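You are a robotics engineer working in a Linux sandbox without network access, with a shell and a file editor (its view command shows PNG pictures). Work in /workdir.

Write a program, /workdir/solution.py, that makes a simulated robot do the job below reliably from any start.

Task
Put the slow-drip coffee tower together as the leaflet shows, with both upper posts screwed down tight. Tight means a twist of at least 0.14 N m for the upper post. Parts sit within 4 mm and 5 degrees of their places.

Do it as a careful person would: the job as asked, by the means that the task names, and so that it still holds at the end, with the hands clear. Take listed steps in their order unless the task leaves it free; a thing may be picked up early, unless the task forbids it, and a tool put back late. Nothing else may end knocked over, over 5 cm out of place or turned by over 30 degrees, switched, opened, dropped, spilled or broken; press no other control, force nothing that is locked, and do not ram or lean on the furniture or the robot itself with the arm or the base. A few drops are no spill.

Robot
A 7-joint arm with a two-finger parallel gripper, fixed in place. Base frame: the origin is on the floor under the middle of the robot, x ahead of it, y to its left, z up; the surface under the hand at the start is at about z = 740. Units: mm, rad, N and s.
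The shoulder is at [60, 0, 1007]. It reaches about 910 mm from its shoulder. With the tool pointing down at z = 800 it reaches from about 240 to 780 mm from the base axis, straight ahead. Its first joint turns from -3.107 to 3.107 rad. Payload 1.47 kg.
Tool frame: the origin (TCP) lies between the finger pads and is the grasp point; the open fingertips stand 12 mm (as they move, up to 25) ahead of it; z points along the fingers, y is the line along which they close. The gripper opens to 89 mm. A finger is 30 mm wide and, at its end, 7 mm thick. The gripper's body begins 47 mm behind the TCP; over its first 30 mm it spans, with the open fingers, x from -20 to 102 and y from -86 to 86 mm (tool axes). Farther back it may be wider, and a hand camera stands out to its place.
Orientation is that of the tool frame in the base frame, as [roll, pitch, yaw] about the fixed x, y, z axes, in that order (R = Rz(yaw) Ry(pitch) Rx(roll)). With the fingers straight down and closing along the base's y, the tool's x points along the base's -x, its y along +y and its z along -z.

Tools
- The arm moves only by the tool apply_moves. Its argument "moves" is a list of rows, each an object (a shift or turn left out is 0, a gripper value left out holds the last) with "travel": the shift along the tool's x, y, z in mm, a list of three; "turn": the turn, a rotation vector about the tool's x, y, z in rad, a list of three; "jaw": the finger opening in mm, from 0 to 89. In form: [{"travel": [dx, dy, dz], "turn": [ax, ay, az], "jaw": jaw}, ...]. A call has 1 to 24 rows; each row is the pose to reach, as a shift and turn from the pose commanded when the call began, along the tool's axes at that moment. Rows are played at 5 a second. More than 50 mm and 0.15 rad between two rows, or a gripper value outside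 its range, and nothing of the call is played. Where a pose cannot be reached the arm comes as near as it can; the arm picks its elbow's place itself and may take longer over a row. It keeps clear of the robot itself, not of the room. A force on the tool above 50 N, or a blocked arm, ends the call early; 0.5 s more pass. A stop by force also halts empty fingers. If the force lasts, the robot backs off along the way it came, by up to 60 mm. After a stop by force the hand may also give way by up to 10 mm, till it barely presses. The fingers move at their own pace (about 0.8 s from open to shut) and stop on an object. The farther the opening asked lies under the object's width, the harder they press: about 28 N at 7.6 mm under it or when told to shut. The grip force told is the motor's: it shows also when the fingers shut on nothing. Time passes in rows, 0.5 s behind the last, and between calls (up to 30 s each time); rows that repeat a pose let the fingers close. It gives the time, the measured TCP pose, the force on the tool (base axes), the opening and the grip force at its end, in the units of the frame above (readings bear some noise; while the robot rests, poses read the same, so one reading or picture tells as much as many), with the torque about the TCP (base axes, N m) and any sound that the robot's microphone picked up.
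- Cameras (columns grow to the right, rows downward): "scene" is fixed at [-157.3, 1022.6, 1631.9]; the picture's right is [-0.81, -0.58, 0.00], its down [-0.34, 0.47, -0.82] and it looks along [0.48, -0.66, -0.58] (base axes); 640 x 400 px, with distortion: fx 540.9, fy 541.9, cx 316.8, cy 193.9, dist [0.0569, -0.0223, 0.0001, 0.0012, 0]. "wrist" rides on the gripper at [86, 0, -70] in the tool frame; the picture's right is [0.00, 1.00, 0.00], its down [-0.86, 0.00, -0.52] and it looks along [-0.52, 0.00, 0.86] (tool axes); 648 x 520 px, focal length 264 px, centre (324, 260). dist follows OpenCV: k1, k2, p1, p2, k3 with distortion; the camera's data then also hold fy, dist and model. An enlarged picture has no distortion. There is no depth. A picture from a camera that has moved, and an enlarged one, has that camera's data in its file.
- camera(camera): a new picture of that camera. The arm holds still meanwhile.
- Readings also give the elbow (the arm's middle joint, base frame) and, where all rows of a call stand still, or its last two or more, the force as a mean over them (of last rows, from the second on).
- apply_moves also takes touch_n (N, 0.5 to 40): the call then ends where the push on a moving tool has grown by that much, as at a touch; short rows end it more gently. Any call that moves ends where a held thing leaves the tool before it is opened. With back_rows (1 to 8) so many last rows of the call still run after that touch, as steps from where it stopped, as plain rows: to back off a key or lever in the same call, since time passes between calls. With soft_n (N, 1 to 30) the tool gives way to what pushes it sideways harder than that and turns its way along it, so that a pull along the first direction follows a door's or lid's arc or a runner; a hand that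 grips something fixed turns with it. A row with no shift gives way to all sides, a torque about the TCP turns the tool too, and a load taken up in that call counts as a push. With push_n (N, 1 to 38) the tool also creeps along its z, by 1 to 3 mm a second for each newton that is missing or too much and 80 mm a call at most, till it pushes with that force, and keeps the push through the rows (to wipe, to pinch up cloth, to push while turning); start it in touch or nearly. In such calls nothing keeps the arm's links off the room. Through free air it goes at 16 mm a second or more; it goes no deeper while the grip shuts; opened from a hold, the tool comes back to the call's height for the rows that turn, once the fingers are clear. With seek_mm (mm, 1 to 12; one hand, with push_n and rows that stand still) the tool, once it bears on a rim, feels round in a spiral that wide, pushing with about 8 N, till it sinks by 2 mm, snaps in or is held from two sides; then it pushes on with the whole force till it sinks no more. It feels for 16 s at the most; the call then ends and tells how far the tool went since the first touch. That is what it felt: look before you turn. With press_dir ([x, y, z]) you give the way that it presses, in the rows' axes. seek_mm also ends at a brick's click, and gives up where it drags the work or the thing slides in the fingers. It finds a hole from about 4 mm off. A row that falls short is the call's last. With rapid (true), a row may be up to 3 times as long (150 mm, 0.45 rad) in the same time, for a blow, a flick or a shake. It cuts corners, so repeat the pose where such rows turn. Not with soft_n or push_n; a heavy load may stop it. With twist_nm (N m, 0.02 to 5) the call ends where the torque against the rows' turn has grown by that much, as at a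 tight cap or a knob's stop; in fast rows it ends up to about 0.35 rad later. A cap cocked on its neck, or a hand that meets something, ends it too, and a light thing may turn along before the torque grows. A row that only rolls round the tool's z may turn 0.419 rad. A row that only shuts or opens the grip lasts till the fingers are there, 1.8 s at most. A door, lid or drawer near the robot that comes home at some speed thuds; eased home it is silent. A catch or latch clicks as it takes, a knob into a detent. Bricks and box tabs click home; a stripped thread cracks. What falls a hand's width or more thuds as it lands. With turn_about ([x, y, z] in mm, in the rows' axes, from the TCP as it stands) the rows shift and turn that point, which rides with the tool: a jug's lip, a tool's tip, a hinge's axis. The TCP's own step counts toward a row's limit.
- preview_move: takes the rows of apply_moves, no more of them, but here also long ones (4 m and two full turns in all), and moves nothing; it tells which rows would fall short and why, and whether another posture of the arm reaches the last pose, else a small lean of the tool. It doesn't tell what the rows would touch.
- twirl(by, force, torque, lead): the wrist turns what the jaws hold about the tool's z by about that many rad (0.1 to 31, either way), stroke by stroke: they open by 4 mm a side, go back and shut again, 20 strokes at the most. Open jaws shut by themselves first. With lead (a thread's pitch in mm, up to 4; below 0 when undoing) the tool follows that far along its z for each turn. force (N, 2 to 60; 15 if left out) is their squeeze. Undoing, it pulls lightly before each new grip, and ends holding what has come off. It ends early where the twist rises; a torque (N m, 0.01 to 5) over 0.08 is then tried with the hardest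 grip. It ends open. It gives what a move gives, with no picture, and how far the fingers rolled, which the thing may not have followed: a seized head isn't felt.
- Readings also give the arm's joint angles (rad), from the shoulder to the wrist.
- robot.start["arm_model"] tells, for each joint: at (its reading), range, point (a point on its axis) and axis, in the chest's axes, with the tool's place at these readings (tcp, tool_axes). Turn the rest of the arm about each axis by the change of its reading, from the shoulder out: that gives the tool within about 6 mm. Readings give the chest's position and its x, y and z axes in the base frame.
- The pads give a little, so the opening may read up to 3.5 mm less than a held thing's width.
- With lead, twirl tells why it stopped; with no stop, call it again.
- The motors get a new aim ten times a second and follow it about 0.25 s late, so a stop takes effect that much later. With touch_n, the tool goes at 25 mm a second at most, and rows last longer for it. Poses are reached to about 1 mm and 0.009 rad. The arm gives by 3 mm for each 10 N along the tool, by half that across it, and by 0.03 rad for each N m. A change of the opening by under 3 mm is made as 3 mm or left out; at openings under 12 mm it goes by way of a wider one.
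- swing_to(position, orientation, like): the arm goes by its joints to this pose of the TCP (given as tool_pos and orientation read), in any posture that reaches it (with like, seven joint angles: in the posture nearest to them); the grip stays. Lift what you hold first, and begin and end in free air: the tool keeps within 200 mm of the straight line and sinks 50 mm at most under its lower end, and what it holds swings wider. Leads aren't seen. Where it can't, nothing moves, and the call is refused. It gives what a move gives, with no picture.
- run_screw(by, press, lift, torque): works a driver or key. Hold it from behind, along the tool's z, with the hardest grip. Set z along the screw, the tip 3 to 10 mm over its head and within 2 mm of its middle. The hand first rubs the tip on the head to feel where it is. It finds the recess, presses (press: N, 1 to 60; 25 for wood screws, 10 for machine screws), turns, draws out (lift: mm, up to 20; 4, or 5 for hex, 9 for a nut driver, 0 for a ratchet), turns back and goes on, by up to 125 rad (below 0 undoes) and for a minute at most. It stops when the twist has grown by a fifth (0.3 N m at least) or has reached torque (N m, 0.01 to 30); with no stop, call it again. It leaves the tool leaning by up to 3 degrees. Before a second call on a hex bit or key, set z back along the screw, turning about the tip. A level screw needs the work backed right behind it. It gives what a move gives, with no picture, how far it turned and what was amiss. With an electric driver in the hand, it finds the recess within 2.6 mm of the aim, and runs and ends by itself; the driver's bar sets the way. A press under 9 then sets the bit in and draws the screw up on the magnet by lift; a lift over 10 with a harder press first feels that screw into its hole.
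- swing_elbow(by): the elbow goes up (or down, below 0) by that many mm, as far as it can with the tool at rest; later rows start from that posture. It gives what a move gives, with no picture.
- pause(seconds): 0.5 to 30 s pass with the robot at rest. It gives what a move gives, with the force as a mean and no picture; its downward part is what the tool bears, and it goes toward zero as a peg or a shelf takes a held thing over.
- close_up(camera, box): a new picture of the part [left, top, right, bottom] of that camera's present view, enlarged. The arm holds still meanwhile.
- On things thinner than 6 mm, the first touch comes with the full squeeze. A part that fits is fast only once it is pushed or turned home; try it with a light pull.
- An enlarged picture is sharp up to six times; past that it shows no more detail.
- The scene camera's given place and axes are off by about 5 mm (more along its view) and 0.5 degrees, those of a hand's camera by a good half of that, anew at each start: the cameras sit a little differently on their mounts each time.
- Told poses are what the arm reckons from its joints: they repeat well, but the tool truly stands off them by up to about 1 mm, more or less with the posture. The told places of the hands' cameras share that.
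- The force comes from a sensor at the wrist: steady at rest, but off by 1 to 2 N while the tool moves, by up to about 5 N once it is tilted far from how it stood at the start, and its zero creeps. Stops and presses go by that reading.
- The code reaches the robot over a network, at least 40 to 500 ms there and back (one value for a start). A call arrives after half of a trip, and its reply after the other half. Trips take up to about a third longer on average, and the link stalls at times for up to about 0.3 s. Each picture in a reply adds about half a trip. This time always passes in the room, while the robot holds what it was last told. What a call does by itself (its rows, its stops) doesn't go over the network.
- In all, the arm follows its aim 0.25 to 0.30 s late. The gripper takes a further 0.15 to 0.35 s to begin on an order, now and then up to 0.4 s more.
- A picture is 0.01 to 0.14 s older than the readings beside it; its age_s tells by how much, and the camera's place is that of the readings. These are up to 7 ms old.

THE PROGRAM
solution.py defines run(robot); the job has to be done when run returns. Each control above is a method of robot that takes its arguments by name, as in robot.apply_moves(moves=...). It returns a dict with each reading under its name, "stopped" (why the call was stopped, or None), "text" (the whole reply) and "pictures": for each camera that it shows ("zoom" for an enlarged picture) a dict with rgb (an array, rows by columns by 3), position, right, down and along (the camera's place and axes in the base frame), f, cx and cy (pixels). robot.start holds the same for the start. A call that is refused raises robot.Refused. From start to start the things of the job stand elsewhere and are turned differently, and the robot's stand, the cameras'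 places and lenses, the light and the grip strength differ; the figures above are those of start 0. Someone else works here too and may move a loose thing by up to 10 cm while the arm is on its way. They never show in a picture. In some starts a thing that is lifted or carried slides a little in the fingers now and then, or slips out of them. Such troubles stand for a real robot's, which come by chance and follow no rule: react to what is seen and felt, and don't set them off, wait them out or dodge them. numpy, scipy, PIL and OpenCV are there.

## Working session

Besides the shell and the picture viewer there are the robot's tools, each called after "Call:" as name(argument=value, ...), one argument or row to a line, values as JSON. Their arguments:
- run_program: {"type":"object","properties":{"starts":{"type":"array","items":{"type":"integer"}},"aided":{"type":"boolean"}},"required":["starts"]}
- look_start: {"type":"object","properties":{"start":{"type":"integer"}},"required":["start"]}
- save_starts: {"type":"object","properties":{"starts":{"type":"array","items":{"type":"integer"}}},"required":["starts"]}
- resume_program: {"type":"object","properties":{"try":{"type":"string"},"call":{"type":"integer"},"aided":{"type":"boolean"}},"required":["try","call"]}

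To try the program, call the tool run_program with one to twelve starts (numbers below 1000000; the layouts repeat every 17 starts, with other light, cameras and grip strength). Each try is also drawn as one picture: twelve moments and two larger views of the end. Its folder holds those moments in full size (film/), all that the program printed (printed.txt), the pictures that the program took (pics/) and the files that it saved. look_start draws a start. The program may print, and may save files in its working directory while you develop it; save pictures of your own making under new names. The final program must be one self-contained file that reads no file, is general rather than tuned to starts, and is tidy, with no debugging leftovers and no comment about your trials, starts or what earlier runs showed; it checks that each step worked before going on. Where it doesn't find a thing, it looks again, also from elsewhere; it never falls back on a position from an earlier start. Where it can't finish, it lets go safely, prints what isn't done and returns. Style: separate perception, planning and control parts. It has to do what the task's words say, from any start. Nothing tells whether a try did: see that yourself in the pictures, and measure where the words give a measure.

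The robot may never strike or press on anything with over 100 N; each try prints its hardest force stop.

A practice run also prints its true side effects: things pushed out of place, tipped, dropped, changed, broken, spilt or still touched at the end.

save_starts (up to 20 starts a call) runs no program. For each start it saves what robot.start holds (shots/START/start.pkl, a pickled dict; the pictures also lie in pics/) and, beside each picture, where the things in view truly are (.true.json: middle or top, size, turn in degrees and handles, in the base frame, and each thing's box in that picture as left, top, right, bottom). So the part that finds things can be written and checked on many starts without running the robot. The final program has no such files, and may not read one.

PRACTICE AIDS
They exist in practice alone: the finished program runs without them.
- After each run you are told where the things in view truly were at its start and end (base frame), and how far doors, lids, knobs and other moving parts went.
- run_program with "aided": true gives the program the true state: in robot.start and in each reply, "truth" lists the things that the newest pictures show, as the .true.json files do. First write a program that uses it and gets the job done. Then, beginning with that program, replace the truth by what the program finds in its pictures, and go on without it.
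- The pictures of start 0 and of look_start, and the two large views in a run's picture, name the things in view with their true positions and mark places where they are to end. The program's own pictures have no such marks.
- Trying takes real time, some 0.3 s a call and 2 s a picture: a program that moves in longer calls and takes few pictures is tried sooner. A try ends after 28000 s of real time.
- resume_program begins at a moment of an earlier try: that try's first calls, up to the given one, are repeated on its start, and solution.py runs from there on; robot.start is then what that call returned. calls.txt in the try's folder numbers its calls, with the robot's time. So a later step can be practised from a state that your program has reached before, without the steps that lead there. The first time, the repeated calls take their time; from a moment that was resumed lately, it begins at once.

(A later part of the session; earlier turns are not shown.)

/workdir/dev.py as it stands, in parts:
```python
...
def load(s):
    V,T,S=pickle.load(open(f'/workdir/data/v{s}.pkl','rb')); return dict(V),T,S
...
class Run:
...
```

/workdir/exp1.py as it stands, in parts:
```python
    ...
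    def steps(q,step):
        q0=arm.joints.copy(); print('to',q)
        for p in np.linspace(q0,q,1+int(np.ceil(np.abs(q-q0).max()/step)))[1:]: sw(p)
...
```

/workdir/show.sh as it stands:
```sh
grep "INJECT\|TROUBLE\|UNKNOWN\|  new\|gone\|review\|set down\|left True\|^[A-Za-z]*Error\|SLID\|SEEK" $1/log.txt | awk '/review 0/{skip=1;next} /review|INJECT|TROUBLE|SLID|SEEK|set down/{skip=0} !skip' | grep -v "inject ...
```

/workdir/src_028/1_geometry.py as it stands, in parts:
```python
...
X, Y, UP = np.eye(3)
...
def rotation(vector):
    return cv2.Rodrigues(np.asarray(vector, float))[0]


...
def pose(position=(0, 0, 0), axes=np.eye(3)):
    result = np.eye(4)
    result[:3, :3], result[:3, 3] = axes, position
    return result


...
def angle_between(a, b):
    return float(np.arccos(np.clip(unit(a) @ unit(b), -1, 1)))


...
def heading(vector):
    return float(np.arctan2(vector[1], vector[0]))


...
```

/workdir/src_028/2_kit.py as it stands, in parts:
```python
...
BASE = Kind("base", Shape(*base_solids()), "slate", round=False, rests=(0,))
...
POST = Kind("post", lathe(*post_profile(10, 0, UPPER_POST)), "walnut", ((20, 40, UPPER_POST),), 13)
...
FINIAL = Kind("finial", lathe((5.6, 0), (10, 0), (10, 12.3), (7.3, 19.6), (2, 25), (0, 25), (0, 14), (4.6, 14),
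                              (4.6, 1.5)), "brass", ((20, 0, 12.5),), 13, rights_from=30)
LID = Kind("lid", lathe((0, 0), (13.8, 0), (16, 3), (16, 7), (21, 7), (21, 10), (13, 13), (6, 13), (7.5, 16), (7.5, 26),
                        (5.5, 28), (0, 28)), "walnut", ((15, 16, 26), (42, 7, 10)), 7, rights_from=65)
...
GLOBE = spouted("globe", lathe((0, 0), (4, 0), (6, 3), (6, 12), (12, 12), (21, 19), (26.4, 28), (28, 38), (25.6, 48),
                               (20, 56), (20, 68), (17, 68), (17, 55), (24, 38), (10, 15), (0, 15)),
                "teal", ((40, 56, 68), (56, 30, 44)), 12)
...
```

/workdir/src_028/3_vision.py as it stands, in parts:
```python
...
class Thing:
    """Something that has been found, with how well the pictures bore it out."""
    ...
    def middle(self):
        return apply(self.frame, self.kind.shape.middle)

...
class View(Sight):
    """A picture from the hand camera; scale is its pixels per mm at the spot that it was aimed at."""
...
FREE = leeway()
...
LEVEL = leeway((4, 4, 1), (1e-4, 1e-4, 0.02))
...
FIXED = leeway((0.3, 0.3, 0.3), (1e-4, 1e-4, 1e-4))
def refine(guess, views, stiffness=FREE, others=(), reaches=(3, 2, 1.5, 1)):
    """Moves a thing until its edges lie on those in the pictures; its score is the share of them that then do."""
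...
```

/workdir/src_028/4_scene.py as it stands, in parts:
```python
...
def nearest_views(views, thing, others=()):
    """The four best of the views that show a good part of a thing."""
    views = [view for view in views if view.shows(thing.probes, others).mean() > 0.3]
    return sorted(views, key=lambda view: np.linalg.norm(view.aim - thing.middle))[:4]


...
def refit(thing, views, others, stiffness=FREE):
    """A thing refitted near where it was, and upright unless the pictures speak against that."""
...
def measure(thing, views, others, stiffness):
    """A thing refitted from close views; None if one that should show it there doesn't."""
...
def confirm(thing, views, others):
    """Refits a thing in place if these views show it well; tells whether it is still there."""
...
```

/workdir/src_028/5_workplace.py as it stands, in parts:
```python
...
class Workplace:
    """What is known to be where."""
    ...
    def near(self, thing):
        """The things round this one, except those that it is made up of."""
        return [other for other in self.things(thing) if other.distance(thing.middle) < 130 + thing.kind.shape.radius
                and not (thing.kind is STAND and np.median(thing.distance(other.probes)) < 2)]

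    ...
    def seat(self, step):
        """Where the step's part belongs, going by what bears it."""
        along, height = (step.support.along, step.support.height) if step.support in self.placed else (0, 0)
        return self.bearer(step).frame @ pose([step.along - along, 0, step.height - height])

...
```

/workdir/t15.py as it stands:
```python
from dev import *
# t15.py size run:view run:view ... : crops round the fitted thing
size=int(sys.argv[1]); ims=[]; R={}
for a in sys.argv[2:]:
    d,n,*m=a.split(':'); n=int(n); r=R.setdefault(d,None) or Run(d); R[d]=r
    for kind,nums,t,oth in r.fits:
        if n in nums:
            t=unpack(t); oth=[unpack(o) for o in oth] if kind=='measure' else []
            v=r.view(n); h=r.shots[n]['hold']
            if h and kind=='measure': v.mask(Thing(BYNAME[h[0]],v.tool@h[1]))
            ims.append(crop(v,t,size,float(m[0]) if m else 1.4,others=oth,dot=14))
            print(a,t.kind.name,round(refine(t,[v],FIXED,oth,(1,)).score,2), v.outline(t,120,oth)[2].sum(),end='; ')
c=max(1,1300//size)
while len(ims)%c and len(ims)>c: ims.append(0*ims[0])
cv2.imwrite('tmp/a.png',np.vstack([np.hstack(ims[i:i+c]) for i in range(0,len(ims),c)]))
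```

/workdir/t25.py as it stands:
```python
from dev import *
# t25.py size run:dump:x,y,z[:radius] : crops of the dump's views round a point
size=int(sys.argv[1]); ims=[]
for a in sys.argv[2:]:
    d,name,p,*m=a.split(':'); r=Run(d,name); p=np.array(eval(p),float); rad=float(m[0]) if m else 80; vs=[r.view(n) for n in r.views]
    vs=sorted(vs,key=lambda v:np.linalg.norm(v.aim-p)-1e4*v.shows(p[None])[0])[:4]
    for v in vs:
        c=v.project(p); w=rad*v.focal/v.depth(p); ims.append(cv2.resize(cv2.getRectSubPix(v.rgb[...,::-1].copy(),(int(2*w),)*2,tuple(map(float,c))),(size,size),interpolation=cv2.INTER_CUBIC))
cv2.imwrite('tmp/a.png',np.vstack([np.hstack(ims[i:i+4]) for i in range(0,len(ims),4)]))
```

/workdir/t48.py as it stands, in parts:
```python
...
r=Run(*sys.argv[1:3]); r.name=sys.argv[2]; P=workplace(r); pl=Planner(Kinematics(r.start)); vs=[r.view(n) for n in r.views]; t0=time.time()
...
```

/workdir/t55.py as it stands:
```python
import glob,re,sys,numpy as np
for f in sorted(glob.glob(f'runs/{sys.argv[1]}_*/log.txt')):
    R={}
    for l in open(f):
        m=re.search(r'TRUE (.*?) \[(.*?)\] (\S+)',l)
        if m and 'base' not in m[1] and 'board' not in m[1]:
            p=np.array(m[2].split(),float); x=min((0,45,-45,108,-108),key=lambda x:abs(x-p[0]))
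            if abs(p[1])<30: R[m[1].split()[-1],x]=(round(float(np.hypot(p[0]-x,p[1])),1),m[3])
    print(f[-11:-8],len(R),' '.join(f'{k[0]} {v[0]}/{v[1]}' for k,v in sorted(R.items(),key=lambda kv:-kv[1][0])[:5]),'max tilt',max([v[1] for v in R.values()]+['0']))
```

Call:
run_program(
  starts=[251,257,248,254],
  aided=true,
)

```text
start 251: the program ran to its end; ended at 1595 s after 800 calls; force stops 0; side effects: none; picture: runs/029_start251/film.png
truly, at the start (base frame, mm): tower base middle [385.0, 467.0, 793.0], turned -40.0 degrees; drip server middle [-79.0, 609.0, 762.0], turned -136.0 degrees; server funnel middle [104.0, 588.0, 759.0], turned -150.0 degrees; grounds cylinder middle [167.0, 663.0, 786.0], turned -45.0 degrees; drip spreader middle [6.0, 699.0, 759.0], turned 153.0 degrees; drip valve middle [178.0, 553.0, 769.0], turned -45.0 degrees; water globe middle [227.0, 603.0, 790.0], turned -45.0 degrees; globe lid middle [101.0, 460.0, 759.0], turned 131.0 degrees; post finial middle [60.0, 798.0, 752.0], turned 94.0 degrees; tower shelf middle [219.0, 714.0, 762.0], turned -45.0 degrees; drip server middle [411.0, 198.0, 772.0], turned 35.0 degrees; server funnel middle [493.0, 139.0, 759.0], turned -45.0 degrees; grounds cylinder middle [631.0, 50.0, 774.0], turned -88.0 degrees; drip spreader middle [553.0, 79.0, 763.0], turned -45.0 degrees; drip valve middle [379.0, 267.0, 757.0], turned 137.0 degrees; water globe middle [532.0, 299.0, 790.0], turned -45.0 degrees
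truly, at the end (base frame, mm): tower base middle [386.0, 468.0, 793.0], turned -40.0 degrees; drip server middle [352.0, 497.0, 774.0], turned -132.0 degrees; server funnel middle [352.0, 497.0, 799.0], turned -161.0 degrees; grounds cylinder middle [421.0, 438.0, 851.0], turned -11.0 degrees; drip spreader middle [353.0, 497.0, 886.0], turned 70.0 degrees; drip valve middle [351.0, 495.0, 927.0], turned -70.0 degrees; water globe middle [351.0, 495.0, 966.0], turned -46.0 degrees; globe lid middle [352.0, 495.0, 1007.0], turned 142.0 degrees; post finial middle [303.0, 538.0, 938.0], turned -24.0 degrees; tower shelf middle [386.0, 467.0, 829.0], turned -40.0 degrees; drip server middle [422.0, 439.0, 774.0], turned -13.0 degrees; server funnel middle [421.0, 438.0, 799.0], turned 1.0 degrees; grounds cylinder middle [353.0, 496.0, 851.0], turned 15.0 degrees; drip spreader middle [421.0, 439.0, 886.0], turned -5.0 degrees; drip valve middle [420.0, 439.0, 927.0], turned 126.0 degrees; water globe middle [420.0, 440.0, 966.0], turned -29.0 degrees
The tower is complete.
2 troubles

start 257: the program ran to its end; ended at 1553 s after 698 calls; force stops 0; side effects: none; picture: runs/029_start257/film.png
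truly, at the start (base frame, mm): tower base middle [607.0, 177.0, 793.0], turned -27.0 degrees; drip server middle [490.0, 377.0, 772.0], turned -76.0 degrees; server funnel middle [475.0, 461.0, 759.0], turned -157.0 degrees; grounds cylinder middle [637.0, 450.0, 786.0], turned -90.0 degrees; drip spreader middle [594.0, 634.0, 753.0], turned -81.0 degrees; drip valve middle [567.0, 413.0, 767.0], turned -75.0 degrees; water globe middle [637.0, 365.0, 790.0], turned -90.0 degrees; globe lid middle [443.0, 574.0, 755.0], turned 1.0 degrees; post finial middle [554.0, 490.0, 762.0], turned 22.0 degrees; tower shelf middle [710.0, 450.0, 762.0], turned -90.0 degrees; drip server middle [497.0, -65.0, 772.0], turned -90.0 degrees; server funnel middle [497.0, -150.0, 759.0], turned -90.0 degrees; grounds cylinder middle [637.0, -150.0, 786.0], turned -90.0 degrees; drip spreader middle [497.0, -235.0, 763.0], turned -90.0 degrees; drip valve middle [624.0, -87.0, 767.0], turned -81.0 degrees; water globe middle [623.0, 28.0, 774.0], turned 174.0 degrees
truly, at the end (base frame, mm): tower base middle [607.0, 177.0, 793.0], turned -27.0 degrees; drip server middle [568.0, 197.0, 774.0], turned -150.0 degrees; server funnel middle [567.0, 197.0, 799.0], turned 173.0 degrees; grounds cylinder middle [647.0, 156.0, 851.0], turned -135.0 degrees; drip spreader middle [568.0, 197.0, 886.0], turned -112.0 degrees; drip valve middle [568.0, 198.0, 927.0], turned -120.0 degrees; water globe middle [568.0, 198.0, 966.0], turned -105.0 degrees; globe lid middle [569.0, 198.0, 1007.0], turned -23.0 degrees; post finial middle [511.0, 227.0, 938.0], turned 8.0 degrees; tower shelf middle [607.0, 177.0, 829.0], turned 153.0 degrees; drip server middle [648.0, 156.0, 774.0],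 turned -30.0 degrees; server funnel middle [647.0, 156.0, 799.0], turned -61.0 degrees; grounds cylinder middle [568.0, 197.0, 851.0], turned -60.0 degrees; drip spreader middle [648.0, 156.0, 886.0], turned -45.0 degrees; drip valve middle [648.0, 157.0, 927.0], turned -52.0 degrees; water globe middle [648.0, 157.0, 966.0], turned -169.0 degrees
The tower is complete.
1 troubles

start 248: the program ran to its end; ended at 1857 s after 815 calls; force stops 0; side effects: none; picture: runs/029_start248/film.png
truly, at the start (base frame, mm): tower base middle [456.0, 415.0, 793.0], turned -131.0 degrees; drip server middle [200.0, 436.0, 770.0], turned 140.0 degrees; server funnel middle [109.0, 491.0, 749.0], turned 41.0 degrees; grounds cylinder middle [273.0, 627.0, 786.0], turned -45.0 degrees; drip spreader middle [57.0, 622.0, 753.0], turned 70.0 degrees; drip valve middle [284.0, 518.0, 769.0], turned -45.0 degrees; water globe middle [334.0, 567.0, 790.0], turned -45.0 degrees; globe lid middle [224.0, 578.0, 764.0], turned -45.0 degrees; post finial middle [191.0, 618.0, 762.0], turned 97.0 degrees; tower shelf middle [325.0, 679.0, 762.0], turned -45.0 degrees; drip server middle [521.0, 159.0, 772.0], turned -127.0 degrees; server funnel middle [599.0, 106.0, 759.0], turned -54.0 degrees; grounds cylinder middle [835.0, 44.0, 762.0], turned -142.0 degrees; drip spreader middle [790.0, 62.0, 753.0], turned 110.0 degrees; drip valve middle [469.0, 255.0, 757.0], turned -74.0 degrees; water globe middle [661.0, 175.0, 777.0], turned -152.0 degrees
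truly, at the end (base frame, mm): tower base middle [456.0, 416.0, 793.0], turned -131.0 degrees; drip server middle [427.0, 382.0, 774.0], turned 144.0 degrees; server funnel middle [487.0, 449.0, 799.0], turned 9.0 degrees; grounds cylinder middle [428.0, 382.0, 851.0], turned -89.0 degrees; drip spreader middle [428.0, 382.0, 886.0], turned 38.0 degrees; drip valve middle [486.0, 450.0, 927.0], turned -65.0 degrees; water globe middle [428.0, 382.0, 966.0], turned -57.0 degrees; globe lid middle [428.0, 382.0, 1007.0], turned -83.0 degrees; post finial middle [386.0, 334.0, 938.0], turned 74.0 degrees; tower shelf middle [456.0, 416.0, 829.0], turned -131.0 degrees; drip server middle [486.0, 449.0, 774.0], turned -127.0 degrees; server funnel middle [427.0, 381.0, 799.0], turned -22.0 degrees; grounds cylinder middle [487.0, 450.0, 851.0], turned -136.0 degrees; drip spreader middle [488.0, 451.0, 886.0], turned 140.0 degrees; drip valve middle [428.0, 382.0, 927.0], turned -109.0 degrees; water globe middle [486.0, 450.0, 966.0], turned -54.0 degrees
The tower is complete.
1 troubles

start 254: the program ran to its end; ended at 1569 s after 815 calls; force stops 0; side effects: none; picture: runs/029_start254/film.png
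truly, at the start (base frame, mm): tower base middle [418.0, 402.0, 793.0], turned -138.0 degrees; drip server middle [223.0, 425.0, 772.0], turned 96.0 degrees; server funnel middle [122.0, 472.0, 759.0], turned -125.0 degrees; grounds cylinder middle [238.0, 592.0, 786.0], turned -45.0 degrees; drip spreader middle [31.0, 587.0, 758.0], turned -15.0 degrees; drip valve middle [236.0, 512.0, 767.0], turned -140.0 degrees; water globe middle [298.0, 532.0, 790.0], turned -45.0 degrees; globe lid middle [189.0, 542.0, 764.0], turned -45.0 degrees; post finial middle [175.0, 606.0, 762.0], turned 149.0 degrees; tower shelf middle [290.0, 643.0, 762.0], turned -45.0 degrees; drip server middle [462.0, 109.0, 769.0], turned -180.0 degrees; server funnel middle [637.0, 60.0, 759.0], turned -71.0 degrees; grounds cylinder middle [602.0, 136.0, 784.0], turned 127.0 degrees; drip spreader middle [752.0, 59.0, 760.0], turned 89.0 degrees; drip valve middle [454.0, 216.0, 757.0], turned -179.0 degrees; water globe middle [608.0, 232.0, 790.0], turned -45.0 degrees
truly, at the end (base frame, mm): tower base middle [419.0, 403.0, 793.0], turned -138.0 degrees; drip server middle [386.0, 373.0, 774.0], turned 66.0 degrees; server funnel middle [386.0, 373.0, 799.0], turned -160.0 degrees; grounds cylinder middle [386.0, 373.0, 851.0], turned -81.0 degrees; drip spreader middle [386.0, 374.0, 886.0], turned 81.0 degrees; drip valve middle [453.0, 433.0, 927.0], turned -150.0 degrees; water globe middle [386.0, 373.0, 966.0], turned -55.0 degrees; globe lid middle [386.0, 374.0, 1007.0], turned -68.0 degrees; post finial middle [338.0, 331.0, 938.0], turned 112.0 degrees; tower shelf middle [419.0, 402.0, 829.0], turned -138.0 degrees; drip server middle [452.0, 432.0, 774.0], turned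 146.0 degrees; server funnel middle [452.0, 432.0, 799.0], turned -11.0 degrees; grounds cylinder middle [453.0, 432.0, 851.0], turned -165.0 degrees; drip spreader middle [453.0, 432.0, 886.0], turned -152.0 degrees; drip valve middle [386.0, 373.0, 927.0], turned -152.0 degrees; water globe middle [454.0, 432.0, 966.0], turned -20.0 degrees
The tower is complete.
1 troubles
```

```bash
cd /workdir; for s in 251 257 248 254; do echo == $s; bash show.sh runs/029_start$s; done; grep "left " runs/029_start257/log.txt | grep -v carried | cut -c1-120; grep -n "plate felt\|review 0" runs/029_start257/log.txt | cut -c1-150
```

```text
== 251
[279] TROUBLE a funnel is not where it was [494.1 138.9 809.2] 68.7
[300] new funnel [465.5 197.5 759. ] tilt 0.0 score 0.72
[300] gone funnel [493.4 139.5 759. ] tilt 0.0 score 0.00
[334] SLID 52 d [0.24 0.31 2.38] [0. 0.3 0. ] score 0.83
[460] SLID 73 d [-1.72 0.24 0.51] [ 0.3 1.1 -0. ] score 0.64
[1266] SLID 147 d [14.44 -0. 28.81] [-0. 28.8 -0. ] score 0.70
[1271] SLID 148 d [-40.17 -0.1 4.2 ] [ 0. -71.8 -0. ] score 0.46
[1292] TROUBLE a finial does not sit right [283.4 502.6 984.2] 31.6
[1316] new finial [303.6 537.3 938.6] tilt 0.0 score 0.00
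[1316] gone finial [303.5 537.4 938.6] tilt 0.0 score 0.00
[1316] UNKNOWN post finial [425.0, 327.0, 749.0] 52.0 90
[1499] left True finial 108.0 there 0.08 d [ 5.35 7.17 -1.9 ] [ 0. 0. -0.] score 0.18
[1499] new finial [425.8 326.9 749.7] tilt 90.7 score 0.62
[1499] gone finial [303.4 537.4 938.6] tilt 0.0 score 0.00
== 257
[279] TROUBLE a funnel is not where it was [ 496.3 -150.8 809.9] 68.9
[298] new funnel [514.3 -62.5 759.3] tilt 0.0 score 0.81
[298] gone funnel [ 496.7 -150.5 759.4] tilt 0.0 score 0.00
== 248
[453] TROUBLE a funnel has slipped or met something [169. 515. 808.5] 44.1
[476] new funnel [156.5 509.4 759.1] tilt 0.0 score 0.84
[572] SLID 74 d [-0.43 0.84 2.6 ] [-0. -2.3 0.1] score 0.68
[1048] set down [597.57 110.97 772.04] [-0.24 0.97 0. ]
[1068] SLID 104 d [-2.92 0.12 2.12] [ 0. -77.6 -0. ] score 0.57
[1100] new cylinder [594.9 129.6 772.1] tilt 89.8 score 0.59
[1100] gone cylinder [589.6 148.3 795.3] tilt 124.0 score 0.00
[1811] SLID 194 d [ 0.05 -0.06 4.09] [-0. 0.2 0. ] score 0.83
== 254
[318] TROUBLE a server has slipped or met something [481.6 113.4 814.4] 52.0
[319] set down [467.6 115.71 747.37] [-0.27 -0.27 0.93]
[323] SLID 45 d [-7.24 -0.5 11.63] [ 0. -2.6 0. ] score 0.61
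[943] SLID 105 d [-0.7 -0.27 6.02] [-0. -0.2 -0. ] score 0.72
[1542 210 c697]     left False lid 45.0 there 0.76 d [-0.23 -0.32 -0.07] [ 0.  0. -0.] score 0.76
[1542 210 c697]     left False lid -45.0 there 0.79 d [-0.38  0.13  0.01] [ 0. -0. -0.] score 0.79
[1542 210 c697]     left False globe 45.0 there 0.63 d [-0.78 -0.32 -0.37] [ 0. -0. -0.] score 0.66
[1542 211 c697]     left False globe -45.0 there 0.63 d [-0.51 -0.25 -0.27] [ 0. -0.  0.] score 0.65
[1542 211 c697]     left False finial 108.0 there 0.66 d [-0.32  0.35 -0.21] [0. 0. 0.] score 0.68
[1542 211 c697]     left False finial -108.0 there 0.77 d [-0.14  0.19 -0.02] [ 0. -0. -0.] score 0.77
[1542 213 c697]     left False shelf 0 there 0.76 d [-0.52 -0.06 -0.16] [ 0. -0. -0.] score 0.79
[1542 213 c697]     left False cylinder 45.0 there 0.40 d [-0.33 -0.23  0.44] [ 0.  0. -0.] score 0.42
[1542 214 c697]     left False cylinder -45.0 there 0.42 d [-0.6   0.11  0.4 ] [ 0.  0. -0.] score 0.45
[1542 216 c697]     left False shelf 0 there 0.69 d [-0.58 -0.05 -0.44] [0.  0.  0.1] score 0.74
1:[72 7 c37] plate felt 740.34 seen 739.54
2:[134 32 c71] review 0 views 12-23 base [606.55 176.72 740.34] mount [ 1.24  0.4  -2.29] missing []
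```

```bash
cd /workdir && cat dev.py; cat src/3_vision.py; cat runs/028_start257/pics/$(ls runs/028_start257/pics | grep json | sed -n 50p)
```

```text
import glob, pickle, json, time, sys, os
os.environ.setdefault('OPENBLAS_NUM_THREADS','1')
for _f in sorted(glob.glob('/workdir/src/[0-9]_*.py')): exec(compile(open(_f).read(),_f,'exec'))
from mont import mont
np.set_printoptions(precision=2,suppress=True,linewidth=170)
_a=np.arcsin(0.5172); MOUNT=pose([85.65,0,-70.35],np.c_[[0,1,0],[-np.cos(_a),0,-np.sin(_a)],[-np.sin(_a),0,np.cos(_a)]])
def mkview(p,M=np.eye(4),dist=400):
    v=View(p,MOUNT,M,p.get('opening',88.7),p['aim'] if 'aim' in p else np.array(p['position'])+dist*np.array(p['along'])); v.rgb=p['rgb']; return v
def load(s):
    V,T,S=pickle.load(open(f'/workdir/data/v{s}.pkl','rb')); return dict(V),T,S
def geo(name):
    p=json.load(open(f'/workdir/geo/{name}.json')); p['rgb']=cv2.imread(f'/workdir/geo/{name}.png')[...,::-1]; return p
def overlay(view,things,scale=1,others=(),masked=True,dot=10):
    im=cv2.resize(view.rgb[...,::-1],None,fx=scale,fy=scale,interpolation=cv2.INTER_CUBIC)
    for t in things:
        P,_,w=view.outline(t,150 if t.kind.round else 300,others)
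        for (u,v),ww in zip((view.project(P)+0.5)*scale-0.5,w): cv2.circle(im,(int(u*16),int(v*16)),dot,(0,255,0) if ww>.9 else (255,0,255),-1,cv2.LINE_AA,4)
    return im
def crop(view,thing,size=300,margin=1.25,**k):
    c=view.project(thing.middle); r=thing.kind.shape.radius*margin*view.focal/view.depth(thing.middle); s=size/2/r
    im=overlay(view,[thing],s,**k) if s<4 else overlay(view,[thing],4,**k); s=min(s,4)
    im=cv2.getRectSubPix(im,(int(2*r*s),)*2,tuple(float(x) for x in (c+.5)*s-.5)); return cv2.resize(im,(size,size))
KINDS={'tower base':BASE,'drip server':SERVER,'server funnel':FUNNEL,'grounds cylinder':CYLINDER,'drip spreader':SPREADER,'drip valve':VALVE,'water globe':GLOBE,'globe lid':LID,'post finial':FINIAL,'tower shelf':SHELF}
BYNAME={k.name:k for k in PARTS+(BASE,STAND)}
def unpack(p): return Thing([k for k,h in BOARDS.items() if h==p[1]][0] if p[0]=='board' else BYNAME[p[0]],p[2],p[3])
class Run:
    def __init__(s,d,name='end'):
        s.d=d=glob.glob(f'/workdir/runs/*{d}')[-1]; s.__dict__.update(pickle.load(open(f'{d}/{name}.pkl','rb')))
        s.files=sorted((f for f in glob.glob(d+'/pics/*.png') if not os.path.basename(f).startswith('000')),key=lambda f:int(os.path.basename(f).split('_')[0]))
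        t=Table.__new__(Table); t.__dict__.update(s.table); s.table=t
        if not hasattr(t,"ground"): t.ground=(cv2.dilate(np.uint8(t.top),disc(4))>0)&((t.surroundings<15)|(t.surroundings==NEIGHBOURS_HEIGHT))
        s.base=unpack(s.base); s.boards=[unpack(p) for p in s.boards]; s.loose=[unpack(p) for p in s.loose]; s.placed=[unpack(p[3]) for p in s.placed]
    def view(s,n,M=None):
        p=dict(s.shots[n]); p['rgb']=cv2.imread(s.files[n])[...,::-1]
        v=View(p,p['mount'],s.correction if M is None else M,p['opening'],p['aim']); v.rgb=p['rgb']; return v


# ======================================================================================
# Perception: pictures, and fitting shapes to them
# ======================================================================================

GLIMPSED, FOUND, PLAINLY_FOUND, BEYOND_DOUBT = 0.28, 0.40, 0.55, 0.62   # scores of a fit
OPPONENTS = np.float32([[0, 1.5, 0], [1, -1.5, -1], [0, 0, 1]]) / 2    # light to brightness, redness, blueness
COLOURS = {                                                             # the ranges of those three, beside the table's
    "wood": [(-0.55, 0.5), (-0.17, 0.2), (-0.15, 0.1)], "glass": [(-0.5, 0.5), (-0.3, 0.2), (-0.15, 0.12)],
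    "white": [(0.05, 2), (-0.45, -0.1), (0.13, 0.45)], "steel": [(-0.6, 2), (-0.45, -0.08), (0.14, 0.45)],
    "slate": [(-2, -0.45), (-0.42, -0.1), (0.18, 0.45)], "grounds": [(-1.5, -0.35), (-0.15, 0.08), (0.06, 0.26)],
    "walnut": [(-1.5, -0.3), (0.03, 0.33), (-0.08, 0.2)], "teal": [(-2, 0.3), (-2, -0.33), (0, 0.6)],
    "brass": [(-2, 2), (-0.4, 0.7), (-2, -0.2)]}


@dataclass(eq=False)
class Thing:
    """Something that has been found, with how well the pictures bore it out."""

    kind: Kind
    frame: np.ndarray
    score: float = 0.0

    @property
    def middle(self):
        return apply(self.frame, self.kind.shape.middle)

    @property
    def axis(self):
        return self.frame[:3, 2]

    @property
    def footing(self):
        """The spot under the middle, as high as the lowest point."""
        return np.r_[self.middle[:2], self.points[:, 2].min()]

    @property
    def is_faint(self):
        return self.score < (PLAINLY_FOUND if self.axis[2] > 0.99 else BEYOND_DOUBT)

    @property
    def points(self):
        return apply(self.frame, self.kind.shape.points)

    @property
    def probes(self):
        """A few points on the upper half."""
        points = self.points[::len(self.kind.shape.points) // 80]
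        return points[points[:, 2] >= np.median(points[:, 2])]

    @property
    def pieces(self):
        return [apply(self.frame, piece[::3]) for piece in self.kind.shape.pieces]

    def turned(self, turn):
        """The thing turned about its middle."""
        return Thing(self.kind, pose(self.middle, turn) @ shifted(self.frame, -self.middle))

    def distance(self, points):
        return self.kind.shape.distance(apply(inverse(self.frame), points))

    def hides(self, points, eye, glass_too=False):
        local, eye = apply(inverse(self.frame), points), apply(inverse(self.frame), eye)
        shape, hidden = self.kind.shape, np.zeros(len(points), bool)
        rays, offsets = unit(eye - local), shape.middle - local
        passing = (np.linalg.norm(np.cross(offsets, rays), axis=1) < shape.radius) & (
            (offsets * rays).sum(1) > -shape.radius)
        if passing.any():
            hidden[passing] = shape.hides(local[passing], eye, glass_too)
        return hidden


def ranked(things):
    return sorted(things, key=lambda thing: -thing.score)


def best_of(things, favourite=None, by=0.0):
    """The thing with the best score; a favourite has to be beaten by so much."""
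    return max(things, key=lambda thing: thing.score + by * (thing is favourite))


def camera_pose(picture):
    left, _, right = np.linalg.svd(np.c_[picture["right"], picture["down"], picture["along"]])
    return pose(picture["position"], left @ right)


def sample(image, pixels):
    pixels = pixels.astype(np.float32)
    return cv2.remap(image, pixels[..., 0], pixels[..., 1], cv2.INTER_LINEAR, borderMode=cv2.BORDER_REPLICATE)


class Sight:
    """Where things fall in a picture of the hand camera, and which of them show."""

    def __init__(self, frame, focal, centre, size, tool, opening):
        self.focal, self.centre, self.size, self.tool, self.opening = focal, centre, size, tool, opening
        self.stand_at(frame)

    def stand_at(self, frame):
        self.frame, self.eye = frame, frame[:3, 3]
        self.unmasked = np.ones(self.size[::-1], np.uint8)
        for block in finger_blocks(self.opening) + body_blocks(self.opening)[:2]:
            self.paint_out(self.unmasked, apply(self.tool, lattice(*zip(block.low - 0.8, block.high + 0.8))))

    def paint_out(self, image, points):
        cv2.fillConvexPoly(image, cv2.convexHull(self.project(points).astype(np.int32)), 0)

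    def mask(self, thing):
        for piece in thing.pieces:
            self.paint_out(self.unmasked, thing.middle + 1.05 * (piece - thing.middle))

    def depth(self, points):
        return (points - self.eye) @ self.frame[:3, 2]

    def project(self, points):
        local = (points - self.eye) @ self.frame[:3, :3]
        return self.centre + self.focal * local[..., :2] / np.maximum(local[..., 2:], 5)

    def cells(self, pixels):
        """Row and column indices, kept inside the picture."""
        whole = np.clip(pixels + 0.5, 0, self.size - 1).astype(int)
        return whole[..., 1], whole[..., 0]

    def shows(self, points, others=()):
        pixels = self.project(points)
        shown = ((pixels > 4) & (pixels < self.size - 5)).all(-1) & (self.unmasked[self.cells(pixels)] > 0)
        for other in others:
            shown[shown] = ~other.hides(points[shown], self.eye)
        return shown

    def outline(self, thing, count, others=()):
        """About so many points on the thing's edges that should show: points, tangents and weights."""
        shape = thing.kind.shape
        step = max(8 * shape.radius / count, 2.5 * self.depth(thing.middle) / self.focal)
        points, tangents, weights = shape.edges(apply(inverse(thing.frame), self.eye), step)
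        points, tangents = apply(thing.frame, points), tangents @ thing.frame[:3, :3].T
        shown = self.shows(points, others)
        return points[shown], tangents[shown], weights[shown]


class View(Sight):
    """A picture from the hand camera; scale is its pixels per mm at the spot that it was aimed at."""

    def __init__(self, picture, mount, correction, opening, aim):
        self.told, self.aim, self.tints = camera_pose(picture), aim, {}
        self.light = cv2.GaussianBlur((picture["rgb"].astype(np.float32) + 20) ** 2, (0, 0), 0.8)
        super().__init__(self.told @ correction, picture["f"], np.array([picture["cx"], picture["cy"]]) - 0.5,
                         np.array(self.light.shape[1::-1]), self.told @ inverse(mount), opening)
        self.scale = self.focal / self.depth(aim)

    @cached_property
    def tones(self):
        return np.log(self.light) @ OPPONENTS

    def tint(self, colour, table_tone):
        """How much each pixel looks like that colour, from 0 to 1; glass is greener than the wood round it."""
        if colour not in self.tints:
            tones, (low, high) = self.tones - table_tone, np.float32(COLOURS[colour]).T
            tint = np.clip(np.minimum(tones - low, high - tones) / np.float32([0.2, 0.06, 0.06]) + 0.5, 0, 1).min(2)
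            if colour == "glass":
                round_about = cv2.GaussianBlur(tones[..., 1] * tint, (0, 0), 30 * self.scale)
                round_about /= cv2.GaussianBlur(tint, (0, 0), 30 * self.scale) + 1e-3
                tint *= np.clip((round_about - tones[..., 1]) / 0.06, 0, 1)
            self.tints = {colour: tint * self.unmasked}
        return self.tints[colour]

    @cached_property
    def grain(self):
        """The direction of the edges near each pixel as a complex number of twice its angle, up to 1 in size."""
        slope = (cv2.Sobel(self.tones, -1, 1, 0) + 1j * cv2.Sobel(self.tones, -1, 0, 1)) / 8
        moments = np.dstack([(slope ** 2).sum(2).real, (slope ** 2).sum(2).imag, (np.abs(slope) ** 2).sum(2)])
        along, across, energy = cv2.split(cv2.GaussianBlur(moments, (0, 0), max(1.0, 0.9 * self.scale)))
        return -(along + 1j * across) / (energy + 0.0004 / max(1.0, self.scale)) * self.unmasked

    def offsets(self, points, tangents, reach):
        """Seeks an edge within reach of each point: the way across, how far off in mm, and how sure that is."""
        if not len(points):
            return np.zeros((0, 3)), np.zeros(0), np.zeros(0)
        across, pixels = unit(np.cross(tangents, points - self.eye)), self.project(points)
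        along = unit(self.project(points + 0.1 * tangents) - pixels)
        normal = along[:, ::-1] * [1, -1]
        scale = ((self.project(points + 0.1 * across) - pixels) * normal).sum(1) / 0.1
        span = max(reach * np.median(np.abs(scale)), 2.0)
        steps = np.arange(-np.ceil(span) - 2, np.ceil(span) + 2.1, 0.5)
        line = pixels[:, None] + steps[:, None] * normal[:, None]
        light = sum(sample(self.light, line + beside * along[:, None]) for beside in (-2, 0, 2))
        tones = light / light.mean(1, keepdims=True) @ OPPONENTS
        slope, steps = np.linalg.norm(tones[:, 4:] - tones[:, :-4], axis=2), steps[3:-3]
        before, here, after = slope[:, :-2], slope[:, 1:-1], slope[:, 2:]
        sure = here ** 2 / (here ** 2 + 0.04 ** 2) * ((here > before) & (here >= after))
        best = np.arange(len(points)), (sure * here ** 0.25 * np.exp(-2 * (steps / span) ** 2)).argmax(1)
        between = (before - after)[best] / np.minimum((before - 2 * here + after)[best], -1e-9)
        return across, (steps[best[1]] + 0.25 * np.clip(between, -1, 1)) / scale, sure[best]


def robust_step(slopes, offsets, weights, reach, stiffness, strain):
    """The change that best explains the offsets, against springs of the given stiffness and present strain."""
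    change = np.zeros(len(strain))
    for _ in range(4):
        trust = weights / (1 + (3 * (offsets - slopes @ change) / reach) ** 2)
        change = np.linalg.solve((slopes.T * trust) @ slopes + stiffness,
                                 (slopes.T * trust) @ offsets - stiffness @ strain)
    return change


def leeway(shift=(20, 20, 20), turn=(0.5, 0.5, 0.5), axes=np.eye(3)):
    """The stiffness that holds a fit to its first guess, from how far it may shift and turn along these axes."""
    both = np.kron(np.eye(2), axes)
    return both @ np.diag(np.r_[shift, turn] ** -2.0) @ both.T


FREE = leeway()
STANDING = leeway(turn=(1e-4, 1e-4, 0.5))
LEVEL = leeway((4, 4, 1), (1e-4, 1e-4, 0.02))
RESTING = leeway((20, 20, 0.2), (1e-4, 1e-4, 0.5))
NEARLY_FIXED = leeway((1.5, 1.5, 1.5), (1e-4, 1e-4, 1e-4))
FIXED = leeway((0.3, 0.3, 0.3), (1e-4, 1e-4, 1e-4))


def refine(guess, views, stiffness=FREE, others=(), reaches=(3, 2, 1.5, 1)):
    """Moves a thing until its edges lie on those in the pictures; its score is the share of them that then do."""
    thing = Thing(guess.kind, guess.frame)
    for reach in reaches:
        rows = []
        for view in views:
            points, tangents, weights = view.outline(thing, 120 if thing.kind.round else 200, others)
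            across, offsets, sure = view.offsets(points, tangents, reach)
            blur = max(0.35, 0.7 * view.depth(thing.middle) / view.focal)
            rows.append((np.c_[across, np.cross(points - thing.middle, across)], offsets, sure, weights,
                         np.full(len(points), blur)))
        slopes, offsets, sure, weights, blur = map(np.concatenate, zip(*rows))
        strain = np.r_[thing.middle - guess.middle, turn_of(thing.frame @ inverse(guess.frame))]
        change = robust_step(slopes, offsets, 0.1 * sure * weights / blur ** 2, reach, stiffness, strain)
        thing.frame = shifted(thing.turned(rotation(change[3:])).frame, change[:3])
        close = np.exp(-0.5 * ((offsets - slopes @ change) / blur) ** 2)
        thing.score = float((weights * sure * close).sum() / (weights.sum() + 10))
    return thing


def sweep(guess, views, shifts, others=(), tints=None):
    """Tries a thing at all these shifts and gives the best; tints are the views' maps of its colour."""
    total, weight = np.zeros(len(shifts)), 5.0
    inside = guess.points[::max(1, len(guess.kind.shape.points) // 30)]
    for index, view in enumerate(views):
        points, tangents, weights = view.outline(guess, 40, others)
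        pixels = view.project(points)
        direction = unit(view.project(points + 0.1 * tangents) - pixels) @ [1, -1j]
        moves = (view.project(guess.middle + shifts) - view.project(guess.middle))[:, None]
        total += (view.grain[view.cells(pixels + moves)] @ (weights * direction ** 2).astype(np.complex64)).real
        if tints:
            total += 0.5 * weights.sum() * tints[index][view.cells(view.project(inside) + moves)].mean(1)
        weight += weights.sum()
    return Thing(guess.kind, shifted(guess.frame, shifts[total.argmax()]), total.max() / weight)


def refit_in_hand(held, view):
    """Where a held thing is now: about where it was, unless the picture shows that it has slid or turned."""
    axes, grip = view.tool[:3, :3], view.tool[:3, 3] + fingertip(view.opening) / 2 * view.tool[:3, 2]
    ray = unit(held.middle - view.eye)
    snug = leeway((0.7, 0.5, 0.05), (0.005, 0.02, 0.005), np.c_[np.cross(axes[:, 1], ray), axes[:, 1], ray])
    loose = leeway((5, 0.5, 5), (0.005, 0.2, 0.005), axes)
    shifts = lattice(spread(-18, 18, 1.2), [0], spread(-2, 2, 2)) @ axes.T
    best = fit = refine(held, [view], snug, (), (3, 2, 1, 0.7))
    for pitches in (0.12 * np.r_[-4:5], 0.12 * np.r_[-13:-4, 5:14]):
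        frames = (pose(grip + slide * axes[:, 2], rotation(pitch * axes[:, 1])) @ shifted(held.frame, -grip)
                  for pitch, slide in product(pitches, np.arange(-10, 26, 5)))
        guesses = ranked(sweep(Thing(held.kind, frame), [view], shifts) for frame in frames)
        slid = [refine(guess, [view], loose, (), (3, 2, 1.5, 1, 0.7)) for guess in [best] + guesses[:3]]
        best = best_of([best] + slid, fit, 0.1)
        if best.score > FOUND:
            break
    return best
{"position": [330.5, 444.4, 1113.8], "right": [0.8408, -0.5116, 0.1772], "down": [-0.511, -0.858, -0.0526], "along": [0.1788, -0.0463, -0.9828], "f": 458.4, "cx": 180.8, "cy": 384.5, "age_s": 0.113}
```

```bash
cd /workdir && mv mont.py cm.py && grep -h -o "mont(.*" t48.py t55.py t25.py t15.py | head -5; cat > mont.py <<'E'
import cv2, numpy as np
def mont(ims,out,cols=3,size=(432,346)):
    ims=[cv2.resize(i,size,interpolation=cv2.INTER_AREA) for i in ims]
    while len(ims)%cols: ims.append(0*ims[0])
    cv2.imwrite(out,np.vstack([np.hstack(ims[i:i+cols]) for i in range(0,len(ims),cols)]))
E
cat >> dev.py <<'E'
class Plain:
    """views of a run without hooks, by call number; calibration from a hooked run of the same start"""
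    def __init__(s,d,like):
        s.r=Run(like); s.d=d=f'/workdir/runs/{d}'
        files=sorted((f for f in glob.glob(d+'/pics/*.png') if not os.path.basename(f).startswith('000')),key=lambda f:int(os.path.basename(f).split('_')[0]))
        s.calls=[int(l.split()[0]) for l in open(f'{d}/calls.txt') if l.split()[-1] in('close_up','camera')]; s.files=dict(zip(s.calls,files))
    def view(s,c,opening=30,z=755):
        p=json.load(open(s.files[c][:-3]+'json')); p['rgb']=cv2.imread(s.files[c])[...,::-1]; h,w=p['rgb'].shape[:2]
        ray=np.array(p['along'])+np.array(p['right'])*(w/2-p['cx'])/p['f']+np.array(p['down'])*(h/2-p['cy'])/p['f']
        aim=np.array(p['position'])+ray*(z-p['position'][2])/ray[2]
        v=View(p,s.r.mount,s.r.correction,opening,aim); v.rgb=p['rgb']; v.number=c; return v
    def place(s,xy,yaw,count):
        w=Workplace(); w.table=s.r.table; w.boards=s.r.boards; w.base=Thing(BASE,pose([*xy,s.r.base.frame[2,3]],rotation(np.radians(yaw)*UP)))
        for st in w.steps[:count]: w.placed[st]=Thing(st.kind,w.seat(st))
        return w
def brief(t): return f"{t.kind.name} {t.middle.round(1)} tilt {np.degrees(angle_between(t.axis, UP)):.1f} score {t.score:.2f}"
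E
cat > t60.py <<'E'
from dev import *
P=Plain('028_start257','029_start257'); w=P.place((605,174),-28.5,20)
V=[P.view(c,28,880) for c in (805,807,809,811,813)]
b=Thing(BASE,w.base.frame); print(confirm(b,V,w.near(w.base)),b.frame[:3,3],np.degrees(heading(b.frame[:3,0])))
for st,p in w.placed.items():
    o=w.near(p); vs=nearest_views(V,p,o)
    if len(vs)>1: s=refit(p,vs,o); print(st.kind.name,st.along,len(vs),round(refine(p,vs,FIXED,o,(2,1)).score,2),brief(s),s.middle-p.middle)
# the posts as seen for the finials
for cs,al in (((663,665),108),((687,689),-108)):
    p=[p for st,p in w.placed.items() if st.kind is POST and st.along==al][0]
    o=[t for st,t in w.placed.items() if t is not p and st.kind not in (FINIAL,GLOBE,LID)]
    s=measure(p,[P.view(c,18,925) for c in cs],o,LEVEL); print(al,s and (brief(s),s.middle-p.middle))
f=[p for st,p in w.placed.items() if st.kind is FINIAL and st.along==108][0]
s=measure(f,[P.view(c,32,935) for c in (816,821)],w.near(f),FREE); print(brief(s),s.middle-f.middle)
E
python3 t60.py; awk '$2>500 && $2<1480 && $4=="close_up"{printf "%s:%d ",$1,$2} $2>500 && $2<1480 && $4=="twirl"{printf "TW:%d ",$2}' runs/028_start257/calls.txt
```

```text
True [603.44 172.83 740.28] -28.595335398250963
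shelf 0 4 0.27 shelf [603.9 172.6 829.2] tilt 0.0 score 0.71 [-1.07 -1.35 -0.16]
cylinder -45.0 2 0.31 cylinder [565.7 195.2 849.9] tilt 0.0 score 0.38 [ 0.19 -0.27 -1.46]
cylinder 45.0 2 0.31 cylinder [643.5 152.2 848.5] tilt 0.0 score 0.41 [-1.01 -0.36 -2.79]
spreader -45.0 2 0.32 spreader [565.8 194.3 886.5] tilt 0.0 score 0.56 [ 0.36 -1.19  0.15]
spreader 45.0 2 0.39 spreader [644.  151.9 888.2] tilt 0.0 score 0.50 [-0.54 -0.6   1.91]
shelf 0 4 0.36 shelf [603.7 172.9 922.3] tilt 0.0 score 0.72 [-1.35 -1.11 -0.03]
finial -108.0 4 0.48 finial [509.  224.5 938.6] tilt 0.0 score 0.63 [-1.13 -1.07 -0.21]
finial 108.0 4 0.29 finial [698.6 120.7 939. ] tilt 0.0 score 0.71 [-1.37 -1.71  0.18]
globe -45.0 4 0.54 globe [564.6 194.6 966.2] tilt 0.0 score 0.60 [-0.88 -0.9  -0.12]
globe 45.0 4 0.29 globe [643.7 150.9 966.2] tilt 0.0 score 0.66 [-0.9  -1.61 -0.11]
lid -45.0 4 0.64 lid [ 565.   194.1 1007.4] tilt 0.0 score 0.69 [-0.46 -1.41  0.02]
lid 45.0 4 0.73 lid [ 644.7  151.4 1007.5] tilt 0.0 score 0.75 [ 0.11 -1.07  0.11]
108 ('post [698.3 121.2 885.9] tilt 0.0 score 0.76', array([-1.67, -1.27, -0.4 ]))
-108 ('post [508.7 224.7 886.3] tilt 0.0 score 0.72', array([-1.4 , -0.85, -0.02]))
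finial [698.9 120.6 938.3] tilt 0.0 score 0.83 [-1.06 -1.88 -0.58]
256:510 TW:581 TW:640 TW:683 268:694 270:696 275:716 278:720 290:741 293:745 301:757 310:781 313:785 318:793 321:798 323:802 326:806 332:813 335:817 338:832 341:836 353:856 356:861 357:861 360:865 366:877 TW:949 TW:1021 378:1029 380:1031 385:1042 387:1045 398:1065 400:1068 401:1068 404:1075 409:1085 414:1093 416:1096 425:1114 427:1117 428:1117 431:1122 436:1132 441:1151 444:1155 451:1169 453:1172 454:1172 457:1177 462:1186 467:1203 470:1207 480:1227 484:1232 485:1232 490:1239 495:1248 502:1261 504:1263 510:1276 512:1279 513:1280 516:1284 521:1294 526:1314 528:1316 531:1326 533:1331 535:1334 537:1339 541:1371 543:1374 552:1388 554:1390 555:1391 558:1395 563:1405 567:1443 569:1445 575:1455 581:1469 583:1473 587:1479 
```

```bash
cd /workdir && awk '$2>400 && $2<900 {printf "%s:%d%s ",$1,$2,($4=="close_up"?"C":($4=="twirl"?"TW":($4=="swing_to"?"s":"")))}' runs/028_start257/calls.txt; python3 cm.py runs/028_start257 tmp/m.png 256 268 270 278 290 293 301 310 313 318 332 338
```

```text
192:401 193:402s 194:404s 195:405 196:405C 197:407 198:409 199:410 200:413 201:413C 202:416 203:418 204:420 205:422 206:424 207:430 208:432 209:433s 210:434s 211:435s 212:437 213:437C 214:440 215:440C 216:441C 217:443 218:445 219:445C 220:447 221:448 222:450 223:450C 224:451 225:456 226:458 227:460 228:460C 229:462 230:464 231:469 232:470 233:470C 234:473 235:473C 236:477 237:478 238:480 239:481 240:483 241:486 242:487 243:490 244:490C 245:494 246:494C 247:495C 248:497 249:499 250:499C 251:501 252:504 253:505 254:507 255:510 256:510C 257:512 258:513 259:518 260:581TW 261:640TW 262:683TW 263:684 264:688 265:690 266:692 267:693 268:694C 269:695 270:696C 271:708 272:710 273:714 274:716 275:716C 276:718 277:720 278:720C 279:724 280:725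 281:727 282:729 283:730 284:732 285:734 286:735 287:736 288:738 289:741 290:741C 291:743 292:745 293:745C 294:747 295:749 296:751 297:753s 298:754s 299:755 300:757 301:757C 302:758 303:763 304:764 305:768 306:769 307:775 308:776 309:781 310:781C 311:783 312:785 313:785C 314:787 315:789 316:791 317:793 318:793C 319:796 320:798 321:798C 322:802 323:802C 324:804 325:806 326:806C 327:807 328:809 329:810 330:811 331:813 332:813C 333:815 334:817 335:817C 336:829 337:832 338:832C 339:834 340:836 341:836C 342:840 343:841 344:843 345:844 346:845 347:847 348:849 349:851 350:852 351:853 352:856 353:856C 354:858 355:861 356:861C 357:861C 358:863 359:865 360:865C 361:867 362:870 363:872 364:873 365:876 366:877C 367:878 368:879 369:882 370:886 358 358
```

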